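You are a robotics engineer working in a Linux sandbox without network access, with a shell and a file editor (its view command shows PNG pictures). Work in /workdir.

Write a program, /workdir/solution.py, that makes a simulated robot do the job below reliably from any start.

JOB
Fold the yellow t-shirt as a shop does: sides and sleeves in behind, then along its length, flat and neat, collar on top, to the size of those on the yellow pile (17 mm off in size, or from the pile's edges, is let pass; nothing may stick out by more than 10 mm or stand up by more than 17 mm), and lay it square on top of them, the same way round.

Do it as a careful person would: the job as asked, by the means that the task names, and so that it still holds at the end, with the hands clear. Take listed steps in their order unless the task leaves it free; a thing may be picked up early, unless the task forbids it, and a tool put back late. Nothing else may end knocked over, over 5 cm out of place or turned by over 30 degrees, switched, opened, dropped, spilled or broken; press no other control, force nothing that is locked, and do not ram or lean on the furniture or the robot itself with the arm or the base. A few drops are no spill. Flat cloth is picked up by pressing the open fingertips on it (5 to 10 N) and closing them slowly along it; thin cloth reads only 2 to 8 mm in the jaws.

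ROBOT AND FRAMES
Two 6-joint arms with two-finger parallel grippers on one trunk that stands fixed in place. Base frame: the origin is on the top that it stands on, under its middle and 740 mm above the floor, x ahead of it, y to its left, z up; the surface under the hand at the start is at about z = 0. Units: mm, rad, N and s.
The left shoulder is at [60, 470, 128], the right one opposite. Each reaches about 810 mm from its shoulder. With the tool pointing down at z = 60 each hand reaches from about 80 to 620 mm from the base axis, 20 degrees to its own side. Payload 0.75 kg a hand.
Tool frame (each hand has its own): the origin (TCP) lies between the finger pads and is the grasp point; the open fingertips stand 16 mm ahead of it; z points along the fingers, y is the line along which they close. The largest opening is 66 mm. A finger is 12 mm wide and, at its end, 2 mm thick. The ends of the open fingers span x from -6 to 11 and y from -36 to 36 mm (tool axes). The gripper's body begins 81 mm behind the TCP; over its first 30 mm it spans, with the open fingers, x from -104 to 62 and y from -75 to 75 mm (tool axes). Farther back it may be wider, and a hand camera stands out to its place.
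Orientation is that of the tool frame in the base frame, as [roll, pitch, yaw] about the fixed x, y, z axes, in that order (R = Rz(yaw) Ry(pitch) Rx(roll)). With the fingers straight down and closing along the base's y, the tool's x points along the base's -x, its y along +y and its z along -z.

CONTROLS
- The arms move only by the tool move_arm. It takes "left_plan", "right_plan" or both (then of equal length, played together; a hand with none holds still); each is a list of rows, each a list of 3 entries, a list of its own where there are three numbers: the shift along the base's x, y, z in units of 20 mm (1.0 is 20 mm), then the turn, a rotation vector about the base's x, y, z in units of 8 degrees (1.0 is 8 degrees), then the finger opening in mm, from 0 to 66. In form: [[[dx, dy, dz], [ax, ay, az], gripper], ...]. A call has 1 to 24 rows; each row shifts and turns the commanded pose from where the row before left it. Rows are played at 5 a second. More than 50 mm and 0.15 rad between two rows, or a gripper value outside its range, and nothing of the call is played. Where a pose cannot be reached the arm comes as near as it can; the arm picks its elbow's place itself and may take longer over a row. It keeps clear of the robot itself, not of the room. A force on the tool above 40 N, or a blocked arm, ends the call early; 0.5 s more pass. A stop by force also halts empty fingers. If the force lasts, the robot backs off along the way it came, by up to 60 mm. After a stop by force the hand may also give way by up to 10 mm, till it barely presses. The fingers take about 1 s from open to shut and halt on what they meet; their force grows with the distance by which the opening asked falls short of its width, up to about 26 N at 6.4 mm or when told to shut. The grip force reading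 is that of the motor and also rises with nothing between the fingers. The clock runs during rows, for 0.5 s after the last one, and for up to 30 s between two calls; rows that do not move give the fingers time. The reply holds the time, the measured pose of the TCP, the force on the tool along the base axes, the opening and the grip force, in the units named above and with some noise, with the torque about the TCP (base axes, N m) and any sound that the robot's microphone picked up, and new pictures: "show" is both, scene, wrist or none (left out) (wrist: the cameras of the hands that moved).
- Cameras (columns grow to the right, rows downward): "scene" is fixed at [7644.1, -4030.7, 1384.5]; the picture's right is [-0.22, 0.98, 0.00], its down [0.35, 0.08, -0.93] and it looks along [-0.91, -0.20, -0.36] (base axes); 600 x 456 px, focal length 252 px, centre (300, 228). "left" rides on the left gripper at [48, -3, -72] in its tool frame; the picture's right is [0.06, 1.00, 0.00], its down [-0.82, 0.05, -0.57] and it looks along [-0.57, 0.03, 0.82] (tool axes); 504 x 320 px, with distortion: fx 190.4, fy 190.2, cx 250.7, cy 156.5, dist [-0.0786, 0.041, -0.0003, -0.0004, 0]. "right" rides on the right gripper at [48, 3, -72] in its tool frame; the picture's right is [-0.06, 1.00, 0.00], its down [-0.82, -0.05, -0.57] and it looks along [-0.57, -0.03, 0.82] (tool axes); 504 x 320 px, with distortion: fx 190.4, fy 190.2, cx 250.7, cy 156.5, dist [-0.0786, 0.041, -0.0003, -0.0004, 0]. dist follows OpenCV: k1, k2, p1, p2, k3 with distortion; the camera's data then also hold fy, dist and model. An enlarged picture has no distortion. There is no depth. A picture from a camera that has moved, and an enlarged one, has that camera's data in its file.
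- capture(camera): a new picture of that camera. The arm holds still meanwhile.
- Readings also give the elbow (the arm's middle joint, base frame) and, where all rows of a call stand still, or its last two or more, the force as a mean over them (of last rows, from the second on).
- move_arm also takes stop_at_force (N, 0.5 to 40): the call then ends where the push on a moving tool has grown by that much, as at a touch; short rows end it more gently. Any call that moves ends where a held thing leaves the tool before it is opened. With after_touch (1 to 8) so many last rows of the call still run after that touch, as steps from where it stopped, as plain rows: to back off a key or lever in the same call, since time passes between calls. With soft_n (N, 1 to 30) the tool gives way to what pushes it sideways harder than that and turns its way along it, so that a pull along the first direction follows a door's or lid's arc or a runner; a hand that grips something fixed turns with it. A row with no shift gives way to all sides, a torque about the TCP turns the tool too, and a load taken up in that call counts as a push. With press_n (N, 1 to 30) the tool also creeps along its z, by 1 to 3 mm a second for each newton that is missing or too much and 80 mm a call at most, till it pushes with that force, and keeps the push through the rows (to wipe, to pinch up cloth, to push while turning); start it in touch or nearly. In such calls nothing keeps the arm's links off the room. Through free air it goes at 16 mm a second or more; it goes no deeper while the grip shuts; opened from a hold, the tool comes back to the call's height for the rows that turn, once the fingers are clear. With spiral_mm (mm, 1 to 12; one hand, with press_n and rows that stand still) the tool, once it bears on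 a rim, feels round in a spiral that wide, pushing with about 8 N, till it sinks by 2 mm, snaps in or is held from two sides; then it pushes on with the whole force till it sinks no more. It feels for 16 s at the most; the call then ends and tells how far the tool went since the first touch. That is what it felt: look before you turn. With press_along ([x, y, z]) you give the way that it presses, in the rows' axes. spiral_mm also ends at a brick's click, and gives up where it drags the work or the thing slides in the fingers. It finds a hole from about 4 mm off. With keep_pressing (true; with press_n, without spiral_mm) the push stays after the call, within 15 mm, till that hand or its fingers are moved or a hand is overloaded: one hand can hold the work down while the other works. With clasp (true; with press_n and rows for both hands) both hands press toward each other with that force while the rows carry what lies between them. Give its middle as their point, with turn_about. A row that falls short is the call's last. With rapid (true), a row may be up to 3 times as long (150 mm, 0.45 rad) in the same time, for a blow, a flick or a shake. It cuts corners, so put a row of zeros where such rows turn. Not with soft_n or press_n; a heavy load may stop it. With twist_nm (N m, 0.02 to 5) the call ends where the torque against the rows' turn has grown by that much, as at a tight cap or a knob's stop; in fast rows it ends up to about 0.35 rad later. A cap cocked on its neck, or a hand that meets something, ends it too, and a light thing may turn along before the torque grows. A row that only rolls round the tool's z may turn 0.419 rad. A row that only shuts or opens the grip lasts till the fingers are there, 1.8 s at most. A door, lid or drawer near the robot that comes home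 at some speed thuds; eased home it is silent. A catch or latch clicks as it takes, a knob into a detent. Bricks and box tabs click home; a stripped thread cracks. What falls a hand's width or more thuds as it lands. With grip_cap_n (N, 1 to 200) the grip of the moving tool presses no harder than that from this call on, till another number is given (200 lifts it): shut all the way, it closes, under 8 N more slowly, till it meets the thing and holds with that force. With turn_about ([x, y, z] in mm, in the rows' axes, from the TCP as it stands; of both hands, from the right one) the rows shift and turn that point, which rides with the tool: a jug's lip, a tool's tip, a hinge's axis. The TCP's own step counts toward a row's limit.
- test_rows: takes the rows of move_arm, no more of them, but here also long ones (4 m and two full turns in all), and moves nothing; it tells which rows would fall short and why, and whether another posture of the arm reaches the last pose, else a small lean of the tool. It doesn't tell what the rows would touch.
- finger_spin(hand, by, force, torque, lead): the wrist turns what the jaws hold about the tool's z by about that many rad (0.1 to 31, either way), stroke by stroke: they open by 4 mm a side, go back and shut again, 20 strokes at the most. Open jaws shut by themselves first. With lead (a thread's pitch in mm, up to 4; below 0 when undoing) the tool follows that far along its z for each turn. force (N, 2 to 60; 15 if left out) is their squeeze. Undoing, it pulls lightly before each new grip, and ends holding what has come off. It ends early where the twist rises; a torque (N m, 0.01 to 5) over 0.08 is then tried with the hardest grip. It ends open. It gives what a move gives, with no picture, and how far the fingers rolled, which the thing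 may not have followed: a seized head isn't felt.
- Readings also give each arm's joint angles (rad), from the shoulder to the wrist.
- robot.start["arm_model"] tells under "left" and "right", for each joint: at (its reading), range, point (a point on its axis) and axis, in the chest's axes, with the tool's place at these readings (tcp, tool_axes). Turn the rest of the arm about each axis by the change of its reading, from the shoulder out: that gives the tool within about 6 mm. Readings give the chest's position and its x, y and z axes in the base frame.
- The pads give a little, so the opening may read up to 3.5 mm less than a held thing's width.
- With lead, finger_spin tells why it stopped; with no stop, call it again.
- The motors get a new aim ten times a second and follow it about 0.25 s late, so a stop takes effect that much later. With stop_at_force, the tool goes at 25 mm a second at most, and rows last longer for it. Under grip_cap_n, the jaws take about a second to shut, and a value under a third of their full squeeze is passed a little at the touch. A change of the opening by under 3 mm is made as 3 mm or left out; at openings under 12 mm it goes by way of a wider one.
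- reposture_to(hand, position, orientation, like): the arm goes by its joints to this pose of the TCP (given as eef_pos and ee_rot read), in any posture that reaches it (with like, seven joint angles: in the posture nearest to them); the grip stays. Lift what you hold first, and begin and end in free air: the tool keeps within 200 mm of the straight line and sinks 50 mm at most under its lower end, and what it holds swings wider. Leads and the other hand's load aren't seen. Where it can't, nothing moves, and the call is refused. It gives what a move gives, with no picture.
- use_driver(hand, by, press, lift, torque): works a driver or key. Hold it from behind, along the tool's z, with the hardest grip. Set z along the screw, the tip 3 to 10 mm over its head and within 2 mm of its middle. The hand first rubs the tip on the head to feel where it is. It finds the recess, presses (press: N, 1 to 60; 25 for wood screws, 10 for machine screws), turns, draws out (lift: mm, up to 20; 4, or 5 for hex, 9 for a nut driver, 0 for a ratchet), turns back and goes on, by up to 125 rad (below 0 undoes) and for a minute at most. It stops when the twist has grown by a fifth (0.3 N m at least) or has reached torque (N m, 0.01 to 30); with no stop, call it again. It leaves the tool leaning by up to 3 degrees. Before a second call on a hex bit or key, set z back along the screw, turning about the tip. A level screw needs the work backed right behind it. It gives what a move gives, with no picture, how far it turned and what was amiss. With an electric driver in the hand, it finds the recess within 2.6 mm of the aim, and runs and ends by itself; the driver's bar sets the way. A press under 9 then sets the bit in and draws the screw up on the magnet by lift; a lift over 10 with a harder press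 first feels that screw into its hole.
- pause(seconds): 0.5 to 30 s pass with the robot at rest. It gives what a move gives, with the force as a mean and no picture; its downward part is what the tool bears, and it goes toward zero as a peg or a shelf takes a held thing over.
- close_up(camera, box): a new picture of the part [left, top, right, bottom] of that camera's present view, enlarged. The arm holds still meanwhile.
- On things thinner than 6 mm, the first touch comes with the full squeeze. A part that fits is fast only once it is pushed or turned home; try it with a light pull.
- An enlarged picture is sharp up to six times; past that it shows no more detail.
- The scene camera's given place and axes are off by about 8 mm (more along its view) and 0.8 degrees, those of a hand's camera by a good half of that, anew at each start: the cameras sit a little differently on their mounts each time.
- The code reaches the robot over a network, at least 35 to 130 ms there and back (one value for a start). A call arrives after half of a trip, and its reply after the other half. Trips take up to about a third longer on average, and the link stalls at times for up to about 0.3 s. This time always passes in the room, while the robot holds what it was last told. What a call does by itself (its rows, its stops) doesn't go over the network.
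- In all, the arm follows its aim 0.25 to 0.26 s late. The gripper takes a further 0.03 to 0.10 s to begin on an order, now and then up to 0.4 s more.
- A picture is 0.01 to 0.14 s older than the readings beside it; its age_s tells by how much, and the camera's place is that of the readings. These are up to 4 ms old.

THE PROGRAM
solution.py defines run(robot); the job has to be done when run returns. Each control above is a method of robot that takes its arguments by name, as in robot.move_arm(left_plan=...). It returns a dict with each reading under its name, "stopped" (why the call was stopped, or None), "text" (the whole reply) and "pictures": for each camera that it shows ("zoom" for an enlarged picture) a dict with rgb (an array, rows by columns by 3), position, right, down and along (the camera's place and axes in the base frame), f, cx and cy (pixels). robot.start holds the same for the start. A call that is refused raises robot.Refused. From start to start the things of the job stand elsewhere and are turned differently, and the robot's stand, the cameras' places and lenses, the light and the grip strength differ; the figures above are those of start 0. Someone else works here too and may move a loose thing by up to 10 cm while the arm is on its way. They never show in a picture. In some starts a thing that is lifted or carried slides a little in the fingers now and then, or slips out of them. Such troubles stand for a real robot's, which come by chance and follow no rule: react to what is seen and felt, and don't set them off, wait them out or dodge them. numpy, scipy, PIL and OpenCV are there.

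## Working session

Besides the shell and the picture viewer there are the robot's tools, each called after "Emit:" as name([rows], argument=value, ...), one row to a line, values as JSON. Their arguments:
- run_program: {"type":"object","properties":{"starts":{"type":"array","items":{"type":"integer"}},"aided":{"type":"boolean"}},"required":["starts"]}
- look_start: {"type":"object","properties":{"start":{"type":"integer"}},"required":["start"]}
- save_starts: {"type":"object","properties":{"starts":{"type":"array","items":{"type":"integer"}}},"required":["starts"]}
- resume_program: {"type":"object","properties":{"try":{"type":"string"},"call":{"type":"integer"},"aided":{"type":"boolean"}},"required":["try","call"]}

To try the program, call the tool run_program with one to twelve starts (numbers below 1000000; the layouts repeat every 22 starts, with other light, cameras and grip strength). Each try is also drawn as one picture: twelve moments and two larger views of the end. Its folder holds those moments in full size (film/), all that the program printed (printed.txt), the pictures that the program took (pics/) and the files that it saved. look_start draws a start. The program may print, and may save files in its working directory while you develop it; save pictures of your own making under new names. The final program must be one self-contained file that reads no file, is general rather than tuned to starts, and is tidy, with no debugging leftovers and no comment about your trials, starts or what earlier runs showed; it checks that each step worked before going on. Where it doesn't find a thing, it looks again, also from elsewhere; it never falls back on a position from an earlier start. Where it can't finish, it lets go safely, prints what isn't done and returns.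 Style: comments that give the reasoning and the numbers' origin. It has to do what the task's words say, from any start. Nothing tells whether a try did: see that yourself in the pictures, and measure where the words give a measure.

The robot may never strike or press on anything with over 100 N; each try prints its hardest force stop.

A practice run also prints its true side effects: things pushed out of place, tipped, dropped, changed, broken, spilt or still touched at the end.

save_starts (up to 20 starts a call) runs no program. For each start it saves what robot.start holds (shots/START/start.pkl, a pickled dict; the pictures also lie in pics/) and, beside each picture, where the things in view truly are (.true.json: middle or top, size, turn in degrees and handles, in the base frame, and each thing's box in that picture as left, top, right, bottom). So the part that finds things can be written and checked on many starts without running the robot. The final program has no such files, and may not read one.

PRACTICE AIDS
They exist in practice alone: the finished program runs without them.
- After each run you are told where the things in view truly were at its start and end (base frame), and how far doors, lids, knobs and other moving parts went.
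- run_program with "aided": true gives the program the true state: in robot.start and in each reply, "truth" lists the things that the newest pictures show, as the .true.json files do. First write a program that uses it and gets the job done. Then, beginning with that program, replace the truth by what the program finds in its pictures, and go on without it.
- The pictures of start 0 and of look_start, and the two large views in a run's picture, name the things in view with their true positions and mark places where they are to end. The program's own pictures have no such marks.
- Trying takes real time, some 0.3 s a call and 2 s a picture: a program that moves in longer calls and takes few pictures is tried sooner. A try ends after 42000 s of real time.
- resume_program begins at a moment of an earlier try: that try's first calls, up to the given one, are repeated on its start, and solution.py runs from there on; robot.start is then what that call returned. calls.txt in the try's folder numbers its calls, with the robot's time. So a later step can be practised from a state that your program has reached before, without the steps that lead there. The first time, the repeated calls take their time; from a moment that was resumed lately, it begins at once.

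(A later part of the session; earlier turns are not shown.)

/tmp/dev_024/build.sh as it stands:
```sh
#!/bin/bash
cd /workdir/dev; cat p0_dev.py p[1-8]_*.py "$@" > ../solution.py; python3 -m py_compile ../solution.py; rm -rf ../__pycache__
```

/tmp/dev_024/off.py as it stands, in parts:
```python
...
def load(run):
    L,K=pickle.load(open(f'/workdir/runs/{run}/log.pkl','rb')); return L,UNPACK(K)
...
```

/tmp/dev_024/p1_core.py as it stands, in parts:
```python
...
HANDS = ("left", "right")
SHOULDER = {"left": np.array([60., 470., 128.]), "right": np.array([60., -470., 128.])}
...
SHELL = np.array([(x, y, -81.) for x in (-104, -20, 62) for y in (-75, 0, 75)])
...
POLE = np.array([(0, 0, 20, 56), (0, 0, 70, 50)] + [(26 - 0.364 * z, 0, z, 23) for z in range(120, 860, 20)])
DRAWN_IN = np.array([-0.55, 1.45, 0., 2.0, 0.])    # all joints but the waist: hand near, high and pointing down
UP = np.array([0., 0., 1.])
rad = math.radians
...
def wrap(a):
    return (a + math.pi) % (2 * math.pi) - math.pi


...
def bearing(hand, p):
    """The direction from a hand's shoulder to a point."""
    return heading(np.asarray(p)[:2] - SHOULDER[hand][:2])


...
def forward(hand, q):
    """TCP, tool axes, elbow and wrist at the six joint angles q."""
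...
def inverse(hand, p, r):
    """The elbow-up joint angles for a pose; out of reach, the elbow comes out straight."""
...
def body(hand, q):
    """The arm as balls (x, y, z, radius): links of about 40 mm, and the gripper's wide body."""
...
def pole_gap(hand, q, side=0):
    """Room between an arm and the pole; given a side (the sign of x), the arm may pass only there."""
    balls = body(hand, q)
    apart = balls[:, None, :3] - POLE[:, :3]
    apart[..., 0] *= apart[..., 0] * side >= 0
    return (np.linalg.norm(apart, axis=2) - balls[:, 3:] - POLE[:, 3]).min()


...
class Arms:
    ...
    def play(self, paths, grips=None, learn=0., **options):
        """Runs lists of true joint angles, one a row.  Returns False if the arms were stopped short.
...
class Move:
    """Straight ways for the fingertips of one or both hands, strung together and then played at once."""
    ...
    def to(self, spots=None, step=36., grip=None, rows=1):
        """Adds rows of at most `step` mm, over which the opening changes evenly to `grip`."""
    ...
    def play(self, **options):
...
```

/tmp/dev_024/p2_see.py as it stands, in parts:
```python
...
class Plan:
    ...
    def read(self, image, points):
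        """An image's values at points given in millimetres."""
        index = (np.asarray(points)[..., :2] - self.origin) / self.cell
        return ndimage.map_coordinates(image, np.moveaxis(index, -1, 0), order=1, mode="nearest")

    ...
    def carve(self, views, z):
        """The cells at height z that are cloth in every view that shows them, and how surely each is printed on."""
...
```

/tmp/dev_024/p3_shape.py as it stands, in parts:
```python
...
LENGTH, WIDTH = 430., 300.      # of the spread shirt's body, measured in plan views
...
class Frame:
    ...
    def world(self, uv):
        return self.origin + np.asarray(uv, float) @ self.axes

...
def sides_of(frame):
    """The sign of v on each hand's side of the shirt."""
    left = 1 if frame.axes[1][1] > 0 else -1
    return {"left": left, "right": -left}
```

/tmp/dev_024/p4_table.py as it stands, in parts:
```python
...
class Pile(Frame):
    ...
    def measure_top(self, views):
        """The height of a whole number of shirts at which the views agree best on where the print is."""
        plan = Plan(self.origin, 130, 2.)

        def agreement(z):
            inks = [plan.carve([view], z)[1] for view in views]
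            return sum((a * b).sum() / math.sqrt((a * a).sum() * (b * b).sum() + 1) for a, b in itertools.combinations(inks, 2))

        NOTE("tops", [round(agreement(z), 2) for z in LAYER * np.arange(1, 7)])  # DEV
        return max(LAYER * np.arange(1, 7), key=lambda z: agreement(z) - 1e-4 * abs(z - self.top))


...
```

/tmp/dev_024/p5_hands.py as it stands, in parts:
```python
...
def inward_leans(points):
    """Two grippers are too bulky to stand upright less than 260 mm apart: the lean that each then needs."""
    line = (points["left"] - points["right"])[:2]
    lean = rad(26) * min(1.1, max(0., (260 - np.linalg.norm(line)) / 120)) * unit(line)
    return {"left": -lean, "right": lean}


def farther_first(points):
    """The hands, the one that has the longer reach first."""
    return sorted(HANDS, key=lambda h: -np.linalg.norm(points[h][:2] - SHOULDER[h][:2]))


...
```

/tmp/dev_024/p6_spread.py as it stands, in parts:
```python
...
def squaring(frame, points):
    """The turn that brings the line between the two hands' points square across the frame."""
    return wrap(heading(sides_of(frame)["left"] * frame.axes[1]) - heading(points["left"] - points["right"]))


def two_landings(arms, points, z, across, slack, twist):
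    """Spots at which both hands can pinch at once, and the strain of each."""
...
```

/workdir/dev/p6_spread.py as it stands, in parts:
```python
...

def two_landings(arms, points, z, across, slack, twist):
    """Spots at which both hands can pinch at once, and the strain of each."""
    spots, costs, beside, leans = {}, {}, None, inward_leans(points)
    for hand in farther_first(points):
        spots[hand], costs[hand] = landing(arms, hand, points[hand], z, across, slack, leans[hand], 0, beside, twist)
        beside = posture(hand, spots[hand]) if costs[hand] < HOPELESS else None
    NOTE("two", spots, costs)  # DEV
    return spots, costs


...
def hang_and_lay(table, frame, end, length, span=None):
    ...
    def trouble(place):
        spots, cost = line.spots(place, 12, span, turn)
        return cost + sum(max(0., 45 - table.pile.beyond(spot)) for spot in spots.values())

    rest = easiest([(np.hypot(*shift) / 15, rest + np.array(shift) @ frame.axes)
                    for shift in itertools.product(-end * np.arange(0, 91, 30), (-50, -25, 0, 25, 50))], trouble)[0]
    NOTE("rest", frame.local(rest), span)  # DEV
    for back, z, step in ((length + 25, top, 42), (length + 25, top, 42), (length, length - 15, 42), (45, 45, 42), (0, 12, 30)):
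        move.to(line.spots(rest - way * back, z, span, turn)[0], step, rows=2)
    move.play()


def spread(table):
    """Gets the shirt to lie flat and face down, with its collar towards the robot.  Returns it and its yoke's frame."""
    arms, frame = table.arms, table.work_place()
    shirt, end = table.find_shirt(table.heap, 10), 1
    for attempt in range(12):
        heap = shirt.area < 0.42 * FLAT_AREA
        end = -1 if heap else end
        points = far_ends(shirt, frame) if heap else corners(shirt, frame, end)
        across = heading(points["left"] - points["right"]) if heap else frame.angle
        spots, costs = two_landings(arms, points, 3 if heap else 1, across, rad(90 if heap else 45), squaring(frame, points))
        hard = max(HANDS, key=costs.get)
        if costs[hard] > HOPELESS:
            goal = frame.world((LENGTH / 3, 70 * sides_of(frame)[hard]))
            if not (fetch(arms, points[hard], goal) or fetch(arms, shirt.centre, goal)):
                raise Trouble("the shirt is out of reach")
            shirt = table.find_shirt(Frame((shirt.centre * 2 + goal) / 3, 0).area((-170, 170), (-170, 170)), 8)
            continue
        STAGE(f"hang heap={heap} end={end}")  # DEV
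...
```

```bash
cd /workdir/dev && for s in 0 21 10 3 4 16; do echo "--- $s"; grep -E "STOPPED|SHORT" ../runs/024_start$s/log.txt | sed -E 's/^(#[0-9]+).*(STOPPED|SHORT)/\1 \2/' | cut -c1-330; done; echo; tail -22 ../runs/024_start0/log.txt | cut -c1-220; grep "true pile" ../runs/024_start0/log.txt; sed -n '/work place/,$p' ../runs/024_start16/log.txt | cut -c1-260
```

```text
--- 0
#94 SHORT row 1 (row 1: the arm would meet the robot's body; short by 9.0 mm and 0.017 rad)
--- 21
#97 SHORT row 7 (row 7: the arm would meet the robot's body; short by 10.0 mm and 0.0 rad)
#100 SHORT row 1 (row 1: the arm would meet the robot's body; short by 8.0 mm and 0.0 rad)
--- 10
#97 SHORT row 5 (row 5: the arm would meet the robot's body; short by 9.0 mm and 0.0 rad)
--- 3
#99 SHORT row 5 (row 5: the arm would meet the robot's body; short by 9.0 mm and 0.0 rad)
--- 4
#101 SHORT row 2 (row 2: the arm would meet the robot's body; short by 3.0 mm and 0.0 rad)
--- 16
#77 SHORT row 12 (row 12: joint 6 at its end (1 is at the shoulder); short by 24.0 mm and 0.07 rad)
#78 SHORT row 11 (row 11: joint 6 at its end (1 is at the shoulder); short by 10.0 mm and 0.105 rad)

===== hang heap=True end=-1 call 73
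#74 t=58.6 wall=135 rapid |l n=7 [ 62.5 233.3 107.3] e=[ 2. -1.  6.] w=66.0 Fz=4.0
#75 t=60.6 wall=139 rapid |l n=7 [ 62.5 234.4 105. ] e=[2. 0. 4.] w=66.0 Fz=4.7 |r n=7 [206.   91.2 100.5] e=[ 1.  2. -1.] w=66.0 Fz=-3.0
#76 t=62.1 wall=143  |l n=5 [ 57.4 218.2  58.6] e=[-2.  1. -0.] w=29.6 Fz=7.3 |r n=5 [215.9 102.8  58.4] e=[ 1. -0. -1.] w=29.9 Fz=-1.5
#79 t=69.9 wall=328  |l n=11 [ 60.6 219.3   4.7] e=[ 2. -2.  3.] w=5.3 Fz=-0.1 |r n=11 [210.3 100.6   6.3] e=[-4.  1.  9.] w=7.5 Fz=1.8
pinched {'right': ([210.3, 100.6, 6.3], 7.5), 'left': ([60.6, 219.3, 4.7], 5.3)}
#80 t=71.4 wall=357  |l n=2 [ 60.3 220.5  44.9] e=[ 1. -1. -0.] w=3.2 Fz=-11.2 |r n=2 [213.1  98.   44.5] e=[-1. -2. -1.] w=2.4 Fz=-7.2
#81 t=75.0 wall=415 rapid |l n=14 [403.8 250.7 382.4] e=[ 4. -1. -2.] w=3.1 Fz=18.0 |r n=14 [331.5  20.4 381.3] e=[ 2.  1. -3.] w=2.4 Fz=4.2
#82 t=75.8 wall=426  |l n=1 [401.9 257.1 385. ] e=[-0. -1. -0.] w=3.1 Fz=16.3 |r n=1 [327.9  14.7 385.9] e=[-0.  1.  1.] w=2.4 Fz=12.6
#83 t=76.6 wall=436  |l n=1 [405.2 262.7 384.8] e=[ 1. -1. -0.] w=3.1 Fz=13.6 |r n=1 [325.7   8.5 387.4] e=[-0.  1.  2.] w=2.4 Fz=-7.2
#84 t=77.4 wall=445  |l n=1 [406.1 269.2 385.4] e=[ 0. -1.  0.] w=3.1 Fz=17.6 |r n=1 [324.    1.1 390.6] e=[-0. -0.  5.] w=2.4 Fz=-15.4
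#85 t=78.3 wall=455  |l n=1 [407.2 274.4 386.3] e=[-0. -2.  1.] w=3.1 Fz=16.8 |r n=1 [322.5  -3.6 387.8] e=[0. 1. 3.] w=2.4 Fz=-3.5
#86 t=79.1 wall=464  |l n=1 [409.1 281.6 386.2] e=[-0. -1.  1.] w=3.1 Fz=16.5 |r n=1 [320.8 -10.2 387.4] e=[0. 1. 2.] w=2.4 Fz=-15.5
#87 t=79.8 wall=471  |l n=1 [410.5 287.2 386. ] e=[-1. -2.  1.] w=3.1 Fz=16.8 |r n=1 [319.4 -17.3 389.8] e=[1. 0. 5.] w=2.4 Fz=-17.5
#88 t=80.6 wall=479  |l n=1 [412.6 291.1 386.2] e=[-1. -4.  1.] w=3.1 Fz=15.8 |r n=1 [315.8 -21.9 390. ] e=[-1.  2.  5.] w=2.4 Fz=-17.0
#89 t=81.4 wall=489  |l n=1 [414.4 295.9 386. ] e=[-1. -5.  1.] w=3.1 Fz=14.9 |r n=1 [312.9 -27.1 389.8] e=[-2.  3.  5.] w=2.4 Fz=-18.8
stretch [1.66 1.92 0.74 3.47 2.32 2.41 5.49 7.59] [346.16 338.57]
rest [10. -0.] 334.57342225859514
#90 t=86.9 wall=557 rapid |l n=24 [332.5 318.6 160.7] e=[153. -48. 150.] w=3.1 Fz=3.2 |r n=24 [233.5  -0.9 159.1] e=[147. -51. 148.] w=2.4 Fz=4.5
#91 t=89.2 wall=585 rapid |l n=8 [174.6 365.5  16.1] e=[-4. -1.  4.] w=3.1 Fz=1.1 |r n=8 [81.8 45.2 19.8] e=[ 0. -2.  8.] w=2.4 Fz=-1.0
#94 t=90.2 wall=598 rapid |l n=8 [175. 366.  16.] e=[  10.  -22. -100.] w=12.9 Fz=0.0 |r n=8 [81.7 50.1 19.8] e=[  4. -16. -99.] w=12.2 Fz=-1.5 SHORT row 1 (row 1: the arm would meet the robot's body; short by 9.0 mm and
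#95 t=91.6 wall=611  |l n=4 [175.4 363.3 113.9] e=[ 0. -3. -2.] w=38.1 Fz=-9.1 |r n=4 [ 83.8  54.9 121.2] e=[2. 5. 1.] w=38.2 Fz=-6.2
true pile {'name': 'folded yellow t-shirt', 'centre': [167.0, -211.0, 52.0], 'size': [189.0, 229.0, 21.0], 'yaw': -59.0, 'tilt': 0, 'foot_top_z': [42.0, 62.0]}
work place (np.float64(42.8), array([140., 280.]), -23)
#58 t=51.0 wall=112 rapid |l n=10 [ 67.  235.  325.3] e=[-2. -4.  3.] w=66.0 Fz=-9.0 |r n=10 [-39.8 -55.  392.2] e=[2. 6. 2.] w=66.0 Fz=-22.3
#66 t=52.5 wall=116 rapid |l n=2 [ 75.6 253.8 316.4] e=[-2. -3.  2.] w=66.0 Fz=1.4
seen 0 start area 30764 centre [ 63.34 228.36] open 0.23 top 68.0 [[67.0, 257.0, 1.0], [53.0, 235.0, 1.0], [92.0, 176.0, 1.0], [-7.0, 248.0, 7.0]] [132.0, 222.0, 10.0]
two {'right': array([137.5 , 158.  ,   3.  ,   1.24,   0.11,   0.33]), 'left': array([ 10.  , 303.5 ,   3.  ,   3.86,   0.13,   0.12])} {'right': np.float64(2.5781200101543553), 'left': np.float64(1.3856503426732774)}
===== hang heap=True end=-1 call 69
#70 t=54.1 wall=119 rapid |l n=3 [ -5.9 292.1 106.2] e=[-3. -0.  5.] w=66.0 Fz=-0.3
#71 t=56.1 wall=121 rapid |l n=7 [ -4.8 292.6 103.6] e=[-2.  0.  2.] w=66.0 Fz=0.1 |r n=7 [124.6 124.3  96.3] e=[-2. -1. -1.] w=66.0 Fz=6.0
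#72 t=57.7 wall=123  |l n=5 [  9.7 304.2  61.3] e=[-0.  1.  2.] w=29.9 Fz=6.6 |r n=5 [138.7 156.3  56.9] e=[ 1. -2. -2.] w=29.9 Fz=-3.3
#75 t=65.4 wall=293  |l n=11 [ 11.  304.6   2.5] e=[ 1. -1.  1.] w=5.8 Fz=20.2 |r n=11 [135.5 158.8  10.7] e=[-1.  5. 13.] w=4.4 Fz=0.7
pinched {'right': ([135.5, 158.8, 10.7], 4.4), 'left': ([11.0, 304.6, 2.5], 5.8)}
#76 t=66.8 wall=320  |l n=2 [  9.3 306.6  45.9] e=[-1.  1.  1.] w=3.5 Fz=-8.4 |r n=2 [137.4 155.   44.6] e=[ 0.  1. -1.] w=2.3 Fz=-6.2
TIGHT arms 56 pole 86 intrusion 0 joints -0.17
#77 t=69.8 wall=367 rapid |l n=15 [353.5 296.5 317.9] e=[-64.   6. -67.] w=3.2 Fz=-10.9 |r n=15 [299.8  78.8 333.2] e=[-26.  12. -48.] w=2.3 Fz=14.2 SHORT row 12 (row 12: joint 6 at its end (1 is at the shoulder); short by 24.0 mm and 0.07 rad)
stretch [] [224.3 224.3]
rest [10. -0.] 220.29525212847778
TIGHT arms 117 pole 54 intrusion 0 joints -0.18
#78 t=72.8 wall=412 rapid |l n=24 [499.5 242.8 384.8] e=[ 302. -142.  372.] w=3.2 Fz=-6.7 |r n=24 [417.4  35.7 399.2] e=[ 301. -143.  373.] w=2.3 Fz=3.6 SHORT row 11 (row 11: joint 6 at its end (1 is at the shoulder); short by 10.0 mm and 0.105 rad)
TIGHT arms 147 pole 340 intrusion 0 joints -0.07
#81 t=75.4 wall=441  |l n=9 [488.5 224.4 488.7] e=[ 4. -5. -3.] w=38.0 Fz=18.0 |r n=9 [404.7  55.2 511.5] e=[ 2.  4. -4.] w=38.0 Fz=12.6
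```

```bash
cd /workdir/dev && cat > t35.py <<'E'
from off import *
for s in (0,21,10,3,4):
    L,K=load(f'024_start{s}')
    for k,(c,a,r) in enumerate(L):
        if any('out of reach' in x for x in r):
            print(s,k+1,[ (x,r[x]) for x in r if 'out of reach' in x], r.get('stopped'))
            h='right'; p=np.array(r[h+'_eef_pos']); R=Rotation.from_euler('xyz',r[h+'_ee_rot']).as_matrix(); q=inverse(h,p,R)
            f=forward(h,q); print('  tcp',p,'z',R[:,2],'x',R[:,0],'elbow',f[2],'wrist',f[3],'gap',pole_gap(h,q).round(), 'q',q)
            b=body(h,q); d=(np.linalg.norm(b[:,None,:3]-POLE[:,:3],axis=2)-b[:,3:]-POLE[:,3]); print('  ',d.min(1).round(), d.argmin(1))
            S=p+SHELL@R.T; print('  shell r',np.linalg.norm(S[:,:2],axis=1).round(),'z',S[:,2].round())
E
python3 t35.py
```

```text
0 94 [('left hand out of reach, approached as far as the arm can', "row 1 (row 1: the arm would meet the robot's body; short by 9.0 mm and 0.017 rad)")] None
  tcp [87.6 47.2 37.3] z [-0.24 -0.16 -0.96] x [-0.95  0.27  0.19] elbow [  95.45 -211.55  287.84] wrist [135.41  79.84 228.74] gap 22.0 q [1.43 0.82 0.95 0.22 1.57 1.67]
   [203. 153. 120. 112. 131.  76.  72.  33. 100.  36.  27.  22.] [8 7 6 5 1 1 1 1 1 1 1 0]
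  shell r [192. 208. 245. 110. 137. 191.  32.  91. 162.] z [111.  95.  79. 127. 111.  95. 143. 127. 110.]
21 97 [('left hand out of reach, approached as far as the arm can', "row 7 (row 7: the arm would meet the robot's body; short by 10.0 mm and 0.0 rad)")] None
  tcp [98.9 19.1 38.6] z [-0.29  0.02 -0.96] x [-0.94  0.2   0.29] elbow [ 102.63 -256.88  343.32] wrist [157.1   15.46 229.91] gap 24.0 q [1.37 0.59 1.37 0.31 1.24 1.46]
   [254. 205. 165. 141. 133.  77.  65.  44. 109.  28.  28.  24.] [10  8  7  6  1  1  1  1  1  1  1  0]
  shell r [219. 220. 245. 140. 142. 178.  66.  71. 130.] z [ 89.  86.  83. 113. 110. 107. 137. 134. 131.]
21 100 [('left hand out of reach, approached as far as the arm can', "row 1 (row 1: the arm would meet the robot's body; short by 8.0 mm and 0.0 rad)")] None
  tcp [97.8 25.2 38.3] z [-0.3   0.01 -0.95] x [-0.93  0.19  0.3 ] elbow [ 103.65 -251.3   337.44] wrist [158.4   22.96 228.89] gap 24.0 q [1.37 0.62 1.32 0.32 1.27 1.46]
   [249. 200. 161. 139. 134.  78.  67.  43. 109.  30.  29.  24.] [10  8  7  5  1  1  1  1  1  1  1  0]
  shell r [217. 220. 246. 138. 142. 181.  63.  74. 135.] z [ 88.  84.  81. 113. 110. 106. 138. 134. 130.]
10 97 [('left hand out of reach, approached as far as the arm can', "row 5 (row 5: the arm would meet the robot's body; short by 9.0 mm and 0.0 rad)")] None
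  tcp [86.  68.1 25.8] z [-0.25  0.15 -0.96] x [-0.92  0.28  0.28] elbow [  94.67 -238.51  325.01] wrist [136.13  38.33 217.11] gap 16.0 q [1.42 0.67 1.26 0.31 1.11 1.61]
   [231. 179. 138. 115. 112.  60.  68.  16.  91.  29.  28.  30.] [9 8 7 5 1 1 1 1 1 1 1 0]
  shell r [184. 203. 245. 103. 134. 192.  26.  89. 162.] z [ 69.  74.  79.  93.  98. 103. 116. 121. 126.]
3 99 [('left hand out of reach, approached as far as the arm can', "row 5 (row 5: the arm would meet the robot's body; short by 9.0 mm and 0.0 rad)")] stopped in row 5 (left hand): the arm was blocked (hand on the robot's body); the commanded pose is now the measured one
  tcp [107.   83.9  30.3] z [-0.04  0.01 -1.  ] x [-0.95  0.32  0.04] elbow [  85.58 -210.23  287.58] wrist [114.43  82.81 230.16] gap 29.0 q [1.47 0.82 0.94 0.04 1.38 1.79]
   [196. 143. 106.  96. 117.  73.  88.  29. 106.  50.  50.  56.] [8 7 6 5 5 1 1 1 1 1 1 0]
  shell r [186. 215. 262. 105. 150. 213.  42. 115. 190.] z [108. 107. 107. 111. 111. 110. 114. 114. 113.]
4 101 [('left hand out of reach, approached as far as the arm can', "row 2 (row 2: the arm would meet the robot's body; short by 3.0 mm and 0.0 rad)")] stopped in row 3 (left hand): the arm was blocked (arm near the robot's body); the commanded pose is now the measured one
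  tcp [97.  21.3 29.6] z [-0.27 -0.13 -0.96] x [-0.94  0.23  0.23] elbow [ 101.28 -233.28  317.36] wrist [150.07  46.53 220.77] gap 21.0 q [1.4  0.71 1.19 0.24 1.42 1.56]
   [229. 180. 143. 125. 126.  71.  62.  37. 105.  24.  26.  21.] [9 8 6 5 1 1 1 1 1 1 1 0]
  shell r [213. 217. 245. 131. 140. 181.  53.  75. 140.] z [ 96.  83.  69. 116. 102.  89. 135. 121. 108.]
```

```bash
cd /workdir/dev && cat > t35.py <<'E'
from off import *
for s in (0,21,10,3,4,1,5,7,18,9,12):
    L,K=load(f'024_start{s}')
    ks=[k for k,(c,a,r) in enumerate(L) if c=='move_arm'][-3:]
    for k in ks:
        c,a,r=L[k]
        if r['left_eef_pos'][2]<60:
            h='left'; p=np.array(r[h+'_eef_pos']); R=Rotation.from_euler('xyz',r[h+'_ee_rot']).as_matrix(); q=inverse(h,p,R)
            f=forward(h,q); print(s,k+1,any('out of reach' in x for x in r),'tcp',p-SHOULDER[h]*[1,1,0],'z',R[:,2],'x',R[:,0],'q',q, r['left_width'])
            b=body(h,q); d=np.linalg.norm(b[:,:2]-SHOULDER[h][:2],axis=1)-b[:,3]; print('  ',d.round(), b[:,2].round())
            S=p+SHELL@R.T-SHOULDER[h]*[1,1,0]; i=np.linalg.norm(S[:,:2],axis=1).argmin(); print('  shell',np.linalg.norm(S[:,:2],axis=1).round(),S[i])
E
python3 t35.py
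```

```text
0 91 False tcp [ 113.8 -104.8   34.1] z [ 0.   -0.01 -1.  ] x [0.98 0.19 0.  ] q [-0.74 -0.46  2.71 -0.01  0.88  2.21] 3.1
   [ 37. -21.  -5.  53. 111.  99. 143.  79.  84. 156. 116. 130.] [423. 376. 329. 281. 234. 184. 134. 134. 139. 119.  84.  39.]
  shell [ 51. 125. 199.  87. 143. 212. 161. 197. 251.] [ -2.84 -50.58 114.45]
0 94 True tcp [ 114.2 -104.3   34. ] z [ 0.   -0.01 -1.  ] x [0.98 0.19 0.  ] q [-0.74 -0.46  2.71 -0.    0.88  2.21] 12.9
   [ 38. -21.  -5.  53. 111.  98. 143.  79.  84. 156. 116. 130.] [423. 376. 329. 281. 234. 184. 134. 134. 139. 119.  84.  39.]
  shell [ 50. 124. 199.  87. 143. 211. 161. 197. 251.] [ -2.72 -50.32 114.12]
21 97 True tcp [ 113.3 -104.3   38.8] z [-0.03 -0.03 -1.  ] x [-0.99  0.13  0.02] q [-0.69 -0.47  2.7  -0.05  0.91 -0.52] 3.1
   [ 41. -18.  -6.  53. 112.  99.  91. 134. 174.  91. 116. 129.] [423. 377. 331. 285. 239. 189. 137. 140. 142. 125.  89.  44.]
  shell [282. 247. 232. 218. 171. 149. 173. 108.  67.] [ 64.18 -19.18 118.62]
21 100 True tcp [ 114.3 -102.    38.5] z [-0.02 -0.02 -1.  ] x [-0.99  0.13  0.02] q [-0.69 -0.47  2.7  -0.04  0.91 -0.53] 13.1
   [ 42. -18.  -7.  52. 111.  98.  91. 133. 173.  90. 115. 128.] [422. 376. 330. 284. 238. 188. 137. 139. 142. 124.  88.  43.]
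  shell [281. 247. 232. 217. 170. 148. 172. 107.  67.] [ 64.36 -17.69 118.67]
10 94 False tcp [ 117.6 -102.8   34.2] z [-0.03 -0.02 -1.  ] x [ 0.97 -0.24 -0.02] q [-0.68 -0.44  2.7  -0.04  0.89  2.73] 3.7
   [ 32. -26.  -0.  58. 116. 102. 133.  99.  57. 170. 119. 131.] [425. 377. 330. 282. 234. 184. 135. 133. 141. 118.  84.  39.]
  shell [ 37.  79. 149. 121. 139. 188. 202. 214. 249.] [ 36.63  -3.56 115.42]
10 97 True tcp [121.2 -83.8  33.3] z [-0.03 -0.01 -1.  ] x [ 0.97 -0.25 -0.03] q [-0.57 -0.47  2.72 -0.04  0.9   2.84] 38.5
   [ 40. -19.  -7.  51. 109.  95. 122.  96.  44. 164. 110. 122.] [423. 375. 328. 281. 233. 183. 134. 132. 140. 117.  83.  38.]
  shell [ 44.  62. 130. 123. 130. 173. 204. 208. 238.] [ 41.33  15.6  115.42]
3 96 False tcp [140.3 -98.3  32.2] z [-0.03  0.05 -1.  ] x [ 0.98  0.21 -0.01] q [-0.64 -0.34  2.63  0.03  0.9   2.27] 2.6
   [  1. -29.  27.  83. 139. 124. 163. 104.  98. 180. 136. 147.] [431. 381. 331. 282. 232. 182. 130. 134. 138. 116.  82.  37.]
  shell [ 57. 131. 205. 112. 163. 227. 188. 222. 273.] [ 25.04 -51.01 118.69]
3 99 True tcp [139.  -80.8  33.3] z [-0.02  0.05 -1.  ] x [ 0.98  0.21 -0.01] q [-0.56 -0.39  2.67  0.04  0.91  2.34] 37.4
   [ 16. -41.  14.  71. 128. 112. 150.  96.  82. 172. 125. 136.] [428. 380. 331. 282. 233. 183. 131. 135. 139. 118.  83.  38.]
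  shell [ 41. 114. 188. 107. 150. 212. 186. 214. 261.] [ 23.34 -33.54 119.27]
4 98 False tcp [ 103.6 -130.9   37.2] z [ 0.02 -0.06 -1.  ] x [ 0.99 -0.13  0.03] q [-0.87 -0.46  2.7  -0.03  0.84  2.42] 3.9
   [ 38. -20.  -5.  54. 113. 103. 145.  92.  78. 169. 126. 142.] [423. 377. 330. 283. 237. 187. 139. 135. 140. 123.  87.  42.]
  shell [ 39. 112. 187. 104. 148. 210. 183. 211. 259.] [  8.82 -38.03 110.65]
4 101 True tcp [ 101.1 -125.5   34.4] z [ 0.02 -0.05 -1.  ] x [ 0.99 -0.13  0.02] q [-0.87 -0.47  2.72 -0.03  0.84  2.42] 25.0
   [ 40. -18.  -7.  51. 109.  99. 141.  87.  73. 164. 121. 136.] [423. 376. 328. 281. 234. 184. 136. 132. 138. 120.  84.  39.]
  shell [ 35. 108. 183. 100. 143. 206. 179. 207. 254.] [  6.1  -33.99 109.25]
1 97 False tcp [ 141.3 -109.3   32.9] z [-0.    0.01 -1.  ] x [-0.95  0.32  0.01] q [-0.67 -0.34  2.63  0.01  0.86 -0.35] 3.7
   [  3. -30.  26.  82. 139. 125. 126. 152. 205. 110. 141. 154.] [431. 381. 332. 282. 233. 183. 133. 132. 137. 118.  83.  38.]
  shell [305. 280. 274. 232. 199. 190. 172. 123. 109.] [107.03 -19.46 115.27]
5 91 False tcp [149.2 -88.7  30.5] z [-0.01 -0.04 -1.  ] x [-0.94  0.33  0.  ] q [-0.49 -0.37  2.67 -0.05  0.84 -0.12] 4.9
   [ 10. -38.  18.  74. 130. 118. 125. 139. 200. 101. 135. 149.] [429. 380. 330. 280. 230. 180. 129. 132. 135. 115.  80.  35.]
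  shell [294. 276. 278. 218. 193. 195. 151. 113. 117.] [ 91.79 -65.08 111.44]
7 92 False tcp [167.8 -72.   31.2] z [ 0.01  0.03 -1.  ] x [-0.92  0.4  -0.  ] q [-0.44 -0.33  2.63  0.04  0.84 -0.06] 4.8
   [ -1. -27.  29.  84. 140. 127. 141. 142. 210. 109. 144. 158.] [431. 381. 331. 281. 231. 181. 132. 130. 136. 116.  81.  36.]
  shell [297. 286. 295. 217. 202. 215. 143. 120. 141.] [109.69 -49.77 112.04]
18 97 False tcp [ 138.3 -135.9   22. ] z [ 0. -0. -1.] x [0.98 0.22 0.  ] q [-0.77 -0.26  2.61 -0.    0.79  2.15] 2.9
   [-22.  -9.  45.  98. 151. 138. 183. 116. 124. 193. 156. 169.] [433. 380. 328. 275. 222. 172. 122. 122. 127. 107.  72.  27.]
  shell [ 87. 162. 237. 122. 183. 252. 189. 233. 290.] [ 20.46 -84.81 102.65]
9 89 False tcp [ 133.  -150.1   32.4] z [ 0.03  0.02 -1.  ] x [0.99 0.15 0.04] q [-0.88 -0.28  2.58  0.05  0.83  2.07] 3.2
   [-18. -11.  45. 101. 157. 144. 189. 122. 131. 199. 162. 175.] [433. 383. 333. 282. 232. 182. 132. 133. 135. 119.  82.  37.]
  shell [ 94. 169. 244. 128. 190. 259. 192. 238. 296.] [ 16.13 -93.   110.39]
12 98 False tcp [ 123.  -169.5   32.8] z [ 0.04 -0.06 -1.  ] x [-0.99 -0.15 -0.03] q [-0.94 -0.29  2.59 -0.    0.76 -1.09] 3.1
   [-13. -15.  41.  97. 152. 143. 122. 193. 200. 159. 168. 184.] [433. 382. 332. 282. 232. 182. 130. 135. 140. 116.  83.  38.]
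  shell [323. 267. 224. 279. 213. 155. 258. 184. 111.] [  46.87 -100.16  106.46]
```

```bash
cd /workdir/runs/024_start3; ls . film; python3 -c "
import cv2,glob
f=sorted(glob.glob('film/*'))[-1]; i=cv2.imread(f); print(f,i.shape)"
```

```text
.:
calls.txt
film
film.png
log.pkl
log.txt
pics
printed.txt
solution.py

film:
00_0s.png
01_6s.png
02_19s.png
03_25s.png
04_39s.png
05_51s.png
06_58s.png
07_74s.png
08_79s.png
09_84s.png
10_95s.png
11_95s.png
film/11_95s.png (400, 640, 3)
```

```bash
cd /workdir/dev && python3 - <<'E'
import re
def sub(f,a,b,n=1):
    s=open(f).read(); assert a in s,(f,a); open(f,'w').write(s.replace(a,b) if n==0 else s.replace(a,b,n))
sub('p1_core.py','''    """Room between an arm and the pole; given a side (the sign of x), the arm may pass only there."""
    balls = body(hand, q)
    apart = balls[:, None, :3] - POLE[:, :3]
    apart[..., 0] *= apart[..., 0] * side >= 0
    return (np.linalg.norm(apart, axis=2) - balls[:, 3:] - POLE[:, 3]).min()''',
'''    """Room between an arm and the pole, or its own foot; given a side (the sign of x), it may pass only there."""
    balls = body(hand, q)
    apart = balls[:, None, :3] - POLE[:, :3]
    apart[..., 0] *= apart[..., 0] * side >= 0
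    return min((np.linalg.norm(apart, axis=2) - balls[:, 3:] - POLE[:, 3]).min(),
               (np.linalg.norm(balls[:, :3] - SHOULDER[hand], axis=1) - balls[:, 3]).min() - FOOT)''')
sub('p1_core.py','''DRAWN_IN =''','''FOOT = 100.      # the robot keeps each hand this far from its shoulder
DRAWN_IN =''')
sub('p6_spread.py','''def two_landings(arms, points, z, across, slack, twist):
    """Spots at which both hands can pinch at once, and the strain of each."""
    spots, costs, beside, leans = {}, {}, None, inward_leans(points)
    for hand in farther_first(points):
''','''def two_landings(arms, points, z, across, slack, frame):
    """Spots at which both hands can pinch at once, to hang the cloth over the frame, and the strain of each."""
    spots, costs, beside, leans = {}, {}, None, inward_leans(points)
    for hand in farther_first(points):
        goal = frame.world((LENGTH / 2, 150 * sides_of(frame)[hand]))
        twist = squaring(frame, points) - wrap(bearing(hand, goal) - bearing(hand, points[hand]))
''')
sub('p6_spread.py','rad(90 if heap else 45), squaring(frame, points))','rad(90 if heap else 45), frame)')
sub('p6_spread.py','''        move.to(line.spots(rest - way * back, z, span, turn)[0], step, rows=2)
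    move.play()
''','''        move.to(line.spots(rest - way * back, z, span, turn)[0], step, rows=2)
    if not move.play():
        Move(arms, HANDS).to(line.spots(frame.world((LENGTH / 2, 0)), 25, span, turn)[0]).play()
''')
sub('p4_table.py','''            inks = [plan.carve([view], z)[1] for view in views]''','''            inks = [plan.carve([view], z - 6)[1] for view in views]    # the chest lies a little under the collar''')
sub('p4_table.py','key=lambda z: agreement(z) - 1e-4 * abs(z - self.top))','key=lambda z: (agreement(z) + 0.01) * (1 - 0.003 * abs(z - self.top)))')
E
cat > ed.py <<'E'
def sub(f,a,b,n=1):
    s=open('/workdir/dev/'+f).read(); assert a in s,(f,a); open('/workdir/dev/'+f,'w').write(s.replace(a,b) if n==0 else s.replace(a,b,n))
E
./build.sh x.py && cat dryall.sh && time ./dryall.sh 0 21 16 4 10 3; for s in 0 21 16 4 10 3; do echo "-- $s"; grep -E "work place|rest|TIGHT|TROUBLE|CRASH|NO CLEAR" /tmp/dry/$s/log.txt | cut -c1-120 | head -12; done
```

```text
#!/bin/bash
cd /workdir/dev; export OMP_NUM_THREADS=1 OPENBLAS_NUM_THREADS=1
echo "$@" | tr ' ' '\n' | xargs -P2 -I{} sh -c 'python3 fk.py x.py {} > /tmp/dry/out{}.txt 2>&1'
for s in "$@"; do echo "--- $(tail -1 /tmp/dry/out$s.txt | cut -c1-150)  FAKE: $(grep FAKE /tmp/dry/out$s.txt | awk '{print $2,$3,$NF}' | sed 's/\[array.*,//' | sort | uniq -c | tr -s ' ' | tr '\n' ';' | cut -c1-200)"
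awk '/^=====/{st=$2" "$NF} /^TIGHT|TROUBLE|NO CLEAR/{print "   ",st,substr($0,1,80)} /===== fetch/{print "    fetch"}' /tmp/dry/$s/log.txt | awk '!(/TIGHT/ && $5>8 && $7>4 && $9<30 && $11>-0.05)' | head -6; done
--- 0 sim time 285 cpu 23  FAKE: 
    hang 72 TIGHT arms 113 pole 1 intrusion 0 joints 0.16
--- 21 sim time 246 cpu 22  FAKE:  1 pole left 304; 5 pole right 304;
    stack 287 TIGHT arms 50 pole -10 intrusion 0 joints 0.17
--- 16 sim time 320 cpu 30  FAKE: 
    hang 71 TIGHT arms 43 pole 4 intrusion 0 joints 0.09
    hang 71 TIGHT arms 185 pole 3 intrusion 0 joints 0.19
    stack 481 TIGHT arms 64 pole 164 intrusion 43 joints 0.14
--- 4 sim time 351 cpu 30  FAKE: 
    length 439 TIGHT arms 38 pole 2 intrusion 0 joints 0.06
--- 10 sim time 244 cpu 23  FAKE: 
--- 3 sim time 332 cpu 33  FAKE: 
-- 0
work place (np.float64(6.0), array([130., 210.]), -17)
rest [10.  0.] 308.6893292191459
TIGHT arms 113 pole 1 intrusion 0 joints 0.16
work place (np.float64(6.2), array([120., 210.]), -17)
rest [403.   0.] 271.6627083039546
-- 21
work place (np.float64(10.5), array([ 90., 180.]), -14)
rest [10. 25.] 286.92976939804674
work place (np.float64(10.6), array([ 90., 180.]), -14)
rest [403.   0.] 277.1249712907656
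TIGHT arms 30 pole 6 intrusion 0 joints 0.26
TIGHT arms 66 pole 164 intrusion 8 joints 0.18
TIGHT arms 50 pole -10 intrusion 0 joints 0.17
-- 16
work place (np.float64(43.0), array([150., 290.]), -25)
TIGHT arms 43 pole 4 intrusion 0 joints 0.09
rest [10. -0.] 372.7399832098456
TIGHT arms 185 pole 3 intrusion 0 joints 0.19
work place (np.float64(42.3), array([150., 290.]), -25)
rest [403.   0.] 271.53189302595666
TIGHT arms 629 pole 164 intrusion 10 joints 0.20
TIGHT arms 64 pole 164 intrusion 43 joints 0.14
-- 4
work place (np.float64(15.8), array([ 90., 190.]), -13)
rest [40.  0.] 280.4433984115381
work place (np.float64(15.9), array([ 90., 190.]), -13)
rest [403.   0.] 273.1478137147495
TIGHT arms 38 pole 2 intrusion 0 joints 0.06
TIGHT arms 84 pole 164 intrusion 7 joints 0.18
-- 10
work place (np.float64(4.6), array([120., 190.]), -18)
rest [40. -0.] 444.4273239531561
work place (np.float64(4.5), array([120., 190.]), -18)
rest [403.   0.] 271.5867588609757
-- 3
work place (np.float64(6.5), array([150., 220.]), -20)
rest [10. -0.] 310.0891907483741
work place (np.float64(6.3), array([150., 220.]), -20)
rest [403.   0.] 276.8312895897012
real	1m27.611s
user	2m33.805s
sys	0m8.514s
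```

Emit:
run_program(starts=[0,21,1,5,7,18,9,10,12,3,4,16], aided=true)

```text
start 0: the program ran to its end; ended at 630 s after 701 calls; force stops 0; side effects: run shirt is still touched; picture: runs/025_start0/film.png
truly, at the start (base frame, mm): tape roll middle [491.0, -406.0, 24.0], turned -88.0 degrees; forme leaflet middle [521.0, -697.0, 133.0], turned 2.0 degrees; card box middle [720.0, -378.0, 18.0], turned 100.0 degrees
truly, at the end (base frame, mm): yellow t-shirt middle [96.0, -114.0, 47.0], its own corners (two of the hem, then the upper outer ends) [[85.0, -14.0, 24.0], [119.0, -33.0, 11.0], [85.0, -48.0, 13.0], [94.0, -178.0, 68.0]], the middle of its top edge [96.0, -80.0, 36.0], 21% lying open; folded yellow t-shirt middle [156.0, -219.0, 52.0], turned -44.0 degrees; folded yellow t-shirt middle [166.0, -216.0, 31.0], turned -58.0 degrees; folded yellow t-shirt middle [174.0, -218.0, 10.0], turned -60.0 degrees

start 21: the program ran to its end; ended at 385 s after 447 calls; force stops 0; side effects: none; picture: runs/025_start21/film.png
truly, at the start (base frame, mm): tape roll middle [323.0, -461.0, 24.0], turned -98.0 degrees; card box middle [554.0, -473.0, 18.0], turned 90.0 degrees; forme leaflet middle [302.0, -752.0, 133.0], turned -8.0 degrees
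truly, at the end (base frame, mm): yellow t-shirt middle [-58.0, -257.0, 84.0], its own corners (two of the hem, then the upper outer ends) [[17.0, -128.0, 55.0], [-86.0, -192.0, 64.0], [-40.0, -295.0, 82.0], [-76.0, -278.0, 102.0]], the middle of its top edge [-27.0, -287.0, 64.0], 22% lying open; folded yellow t-shirt middle [-15.0, -245.0, 52.0], turned -76.0 degrees; folded yellow t-shirt middle [-17.0, -249.0, 31.0], turned -75.0 degrees

start 1: the program ran to its end; ended at 423 s after 500 calls; force stops 0; side effects: none; picture: runs/025_start1/film.png
truly, at the start (base frame, mm): yellow t-shirt middle [175.0, 46.0, 24.0], its own corners (two of the hem, then the upper outer ends) [[181.0, 76.0, 1.0], [161.0, 61.0, 1.0], [177.0, -8.0, 1.0], [108.0, 93.0, 7.0]], the middle of its top edge [231.0, 22.0, 10.0], 23% lying open; tape roll middle [490.0, -533.0, 24.0], turned -94.0 degrees; card box middle [721.0, -528.0, 18.0], turned 94.0 degrees; forme leaflet middle [491.0, -825.0, 133.0], turned -4.0 degrees
truly, at the end (base frame, mm): yellow t-shirt middle [191.0, -199.0, 77.0], its own corners (two of the hem, then the upper outer ends) [[284.0, -193.0, 77.0], [264.0, -274.0, 66.0], [203.0, -194.0, 69.0], [130.0, -133.0, 72.0]], the middle of its top edge [302.0, -208.0, 64.0], 27% lying open; folded yellow t-shirt middle [197.0, -209.0, 52.0], turned -109.0 degrees; folded yellow t-shirt middle [194.0, -212.0, 31.0], turned -108.0 degrees; folded yellow t-shirt middle [198.0, -218.0, 10.0], turned -111.0 degrees

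start 5: the program ran to its end; ended at 355 s after 393 calls; force stops 0; side effects: none; picture: runs/025_start5/film.png
truly, at the start (base frame, mm): yellow t-shirt middle [175.0, 26.0, 24.0], its own corners (two of the hem, then the upper outer ends) [[165.0, 55.0, 1.0], [155.0, 32.0, 1.0], [201.0, -22.0, 1.0], [93.0, 37.0, 7.0]], the middle of its top edge [235.0, 29.0, 10.0], 23% lying open; tape roll middle [458.0, -570.0, 24.0], turned -94.0 degrees; card box middle [688.0, -566.0, 18.0], turned 94.0 degrees; folded yellow t-shirt middle [197.0, -212.0, 52.0], turned -124.0 degrees; folded yellow t-shirt middle [194.0, -207.0, 31.0], turned -123.0 degrees; folded yellow t-shirt middle [196.0, -216.0, 10.0], turned -126.0 degrees; card box middle [757.0, 422.0, 18.0], turned 81.0 degrees; forme leaflet middle [457.0, -862.0, 133.0], turned -4.0 degrees
truly, at the end (base frame, mm): yellow t-shirt middle [189.0, -144.0, 62.0], its own corners (two of the hem, then the upper outer ends) [[311.0, -151.0, 6.0], [251.0, -116.0, 1.0], [134.0, -301.0, 3.0], [223.0, -36.0, 71.0]], the middle of its top edge [258.0, -223.0, 64.0], 30% lying open; folded yellow t-shirt middle [197.0, -212.0, 52.0], turned -124.0 degrees; folded yellow t-shirt middle [194.0, -207.0, 31.0], turned -123.0 degrees; folded yellow t-shirt middle [196.0, -216.0, 10.0], turned -126.0 degrees

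start 7: the program ran to its end; ended at 673 s after 734 calls; force stops 0; side effects: none; picture: runs/025_start7/film.png
truly, at the start (base frame, mm): yellow t-shirt middle [133.0, 127.0, 24.0], its own corners (two of the hem, then the upper outer ends) [[142.0, 156.0, 1.0], [120.0, 143.0, 1.0], [128.0, 73.0, 1.0], [71.0, 182.0, 7.0]], the middle of its top edge [185.0, 97.0, 10.0], 23% lying open; tape roll middle [468.0, -520.0, 24.0], turned -97.0 degrees; card box middle [699.0, -528.0, 18.0], turned 91.0 degrees; forme leaflet middle [452.0, -811.0, 133.0], turned -7.0 degrees; folded yellow t-shirt middle [230.0, -160.0, 10.0], turned -101.0 degrees
truly, at the end (base frame, mm): yellow t-shirt middle [193.0, -136.0, 84.0], its own corners (two of the hem, then the upper outer ends) [[204.0, -217.0, 70.0], [280.0, -240.0, 82.0], [166.0, -243.0, 82.0], [228.0, -48.0, 43.0]], the middle of its top edge [209.0, -105.0, 64.0], 22% lying open; folded yellow t-shirt middle [226.0, -151.0, 52.0], turned -99.0 degrees; folded yellow t-shirt middle [225.0, -152.0, 31.0], turned -98.0 degrees; folded yellow t-shirt middle [230.0, -160.0, 10.0], turned -101.0 degrees

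start 18: the simulator could not run this start; take another

start 9: the program ran to its end; ended at 632 s after 723 calls; force stops 0; side effects: none; picture: runs/025_start9/film.png
truly, at the start (base frame, mm): yellow t-shirt middle [161.0, 97.0, 24.0], its own corners (two of the hem, then the upper outer ends) [[140.0, 119.0, 1.0], [141.0, 93.0, 1.0], [206.0, 66.0, 1.0], [83.0, 70.0, 7.0]], the middle of its top edge [214.0, 127.0, 10.0], 23% lying open; tape roll middle [545.0, -455.0, 24.0], turned -84.0 degrees; forme leaflet middle [595.0, -743.0, 133.0], turned 6.0 degrees; card box middle [772.0, -411.0, 18.0], turned 104.0 degrees
truly, at the end (base frame, mm): yellow t-shirt middle [101.0, -215.0, 71.0], its own corners (two of the hem, then the upper outer ends) [[150.0, -77.0, 2.0], [172.0, -231.0, 82.0], [58.0, -253.0, 81.0], [138.0, -112.0, 21.0]], the middle of its top edge [168.0, -247.0, 92.0], 30% lying open; folded yellow t-shirt middle [125.0, -231.0, 52.0], turned -97.0 degrees; folded yellow t-shirt middle [129.0, -242.0, 10.0], turned -98.0 degrees

start 10: the simulator could not run this start; take another

start 12: the program ran to its end; ended at 505 s after 584 calls; force stops 0; side effects: run shirt is still touched; picture: runs/025_start12/film.png
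truly, at the start (base frame, mm): yellow t-shirt middle [128.0, 125.0, 24.0], its own corners (two of the hem, then the upper outer ends) [[139.0, 154.0, 1.0], [117.0, 143.0, 1.0], [119.0, 72.0, 1.0], [71.0, 185.0, 7.0]], the middle of its top edge [178.0, 91.0, 10.0], 23% lying open; tape roll middle [355.0, -552.0, 24.0], turned -101.0 degrees; card box middle [584.0, -576.0, 18.0], turned 87.0 degrees; forme leaflet middle [319.0, -842.0, 133.0], turned -11.0 degrees; folded yellow t-shirt middle [84.0, -222.0, 52.0], turned -82.0 degrees; folded yellow t-shirt middle [83.0, -224.0, 31.0], turned -81.0 degrees; folded yellow t-shirt middle [90.0, -227.0, 10.0], turned -83.0 degrees
truly, at the end (base frame, mm): yellow t-shirt middle [50.0, -74.0, 27.0], its own corners (two of the hem, then the upper outer ends) [[111.0, -90.0, 31.0], [-7.0, -30.0, 88.0], [99.0, -30.0, 4.0], [71.0, -44.0, 2.0]], the middle of its top edge [156.0, 14.0, 2.0], 24% lying open; folded yellow t-shirt middle [84.0, -222.0, 52.0], turned -82.0 degrees; folded yellow t-shirt middle [83.0, -224.0, 31.0], turned -81.0 degrees; folded yellow t-shirt middle [90.0, -227.0, 10.0], turned -83.0 degrees

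start 3: the program ran to its end; ended at 470 s after 590 calls; force stops 0; side effects: none; picture: runs/025_start3/film.png
truly, at the start (base frame, mm): yellow t-shirt middle [75.0, 173.0, 24.0], its own corners (two of the hem, then the upper outer ends) [[70.0, 203.0, 1.0], [56.0, 182.0, 1.0], [95.0, 123.0, 1.0], [-5.0, 195.0, 7.0]], the middle of its top edge [136.0, 169.0, 10.0], 23% lying open; tape roll middle [561.0, -355.0, 24.0], turned -83.0 degrees; forme leaflet middle [617.0, -641.0, 133.0], turned 7.0 degrees; folded yellow t-shirt middle [175.0, -168.0, 52.0], turned -98.0 degrees; wood type e block middle [443.0, -862.0, 12.0], turned 7.0 degrees; flower ornament middle [378.0, -871.0, 12.0], turned 7.0 degrees
truly, at the end (base frame, mm): yellow t-shirt middle [139.0, -206.0, 86.0], its own corners (two of the hem, then the upper outer ends) [[258.0, -222.0, 64.0], [199.0, -243.0, 81.0], [109.0, -176.0, 87.0], [150.0, -174.0, 76.0]], the middle of its top edge [134.0, -267.0, 61.0], 18% lying open; folded yellow t-shirt middle [175.0, -168.0, 52.0], turned -98.0 degrees; folded yellow t-shirt middle [173.0, -173.0, 31.0], turned -97.0 degrees; folded yellow t-shirt middle [178.0, -177.0, 10.0], turned -100.0 degrees

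start 4: the program ran to its end; ended at 544 s after 558 calls; force stops 1, the hardest at 40 N; side effects: none; picture: runs/025_start4/film.png
truly, at the start (base frame, mm): yellow t-shirt middle [45.0, 149.0, 24.0], its own corners (two of the hem, then the upper outer ends) [[23.0, 170.0, 1.0], [25.0, 145.0, 1.0], [90.0, 119.0, 1.0], [-32.0, 120.0, 7.0]], the middle of its top edge [97.0, 181.0, 10.0], 23% lying open; tape roll middle [534.0, -348.0, 24.0], turned -77.0 degrees; forme leaflet middle [617.0, -627.0, 133.0], turned 13.0 degrees; folded yellow t-shirt middle [222.0, -191.0, 52.0], turned -67.0 degrees; folded yellow t-shirt middle [221.0, -186.0, 31.0], turned -66.0 degrees; folded yellow t-shirt middle [229.0, -189.0, 10.0], turned -69.0 degrees; wood type e block middle [466.0, -864.0, 12.0], turned 13.0 degrees; card box middle [754.0, -278.0, 18.0], turned 111.0 degrees
truly, at the end (base frame, mm): yellow t-shirt middle [302.0, 139.0, 5.0], its own corners (two of the hem, then the upper outer ends) [[480.0, -57.0, 3.0], [545.0, 230.0, 2.0], [255.0, 332.0, 7.0], [148.0, -42.0, 11.0]], the middle of its top edge [113.0, 182.0, 2.0], 90% lying open; folded yellow t-shirt middle [223.0, -195.0, 52.0], turned -76.0 degrees; folded yellow t-shirt middle [222.0, -189.0, 31.0], turned -68.0 degrees; folded yellow t-shirt middle [229.0, -191.0, 10.0], turned -70.0 degrees
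Not done: the shirt would not spread out flat

start 16: the program ran to its end; ended at 535 s after 642 calls; force stops 0; side effects: none; picture: runs/025_start16/film.png
truly, at the start (base frame, mm): yellow t-shirt middle [72.0, 226.0, 24.0], its own corners (two of the hem, then the upper outer ends) [[67.0, 257.0, 1.0], [53.0, 235.0, 1.0], [92.0, 176.0, 1.0], [-7.0, 248.0, 7.0]], the middle of its top edge [132.0, 222.0, 10.0], 23% lying open; tape roll middle [495.0, -413.0, 24.0], turned -87.0 degrees; forme leaflet middle [528.0, -703.0, 133.0], turned 3.0 degrees; card box middle [724.0, -383.0, 18.0], turned 101.0 degrees; folded yellow t-shirt middle [253.0, -103.0, 52.0], turned -103.0 degrees; folded yellow t-shirt middle [250.0, -107.0, 31.0], turned -102.0 degrees; folded yellow t-shirt middle [255.0, -112.0, 10.0], turned -104.0 degrees
truly, at the end (base frame, mm): yellow t-shirt middle [244.0, -96.0, 77.0], its own corners (two of the hem, then the upper outer ends) [[352.0, -34.0, 68.0], [304.0, -146.0, 79.0], [240.0, -118.0, 72.0], [256.0, -44.0, 70.0]], the middle of its top edge [343.0, -115.0, 64.0], 27% lying open; folded yellow t-shirt middle [253.0, -103.0, 52.0], turned -103.0 degrees; folded yellow t-shirt middle [250.0, -107.0, 31.0], turned -102.0 degrees; folded yellow t-shirt middle [255.0, -112.0, 10.0], turned -104.0 degrees
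```

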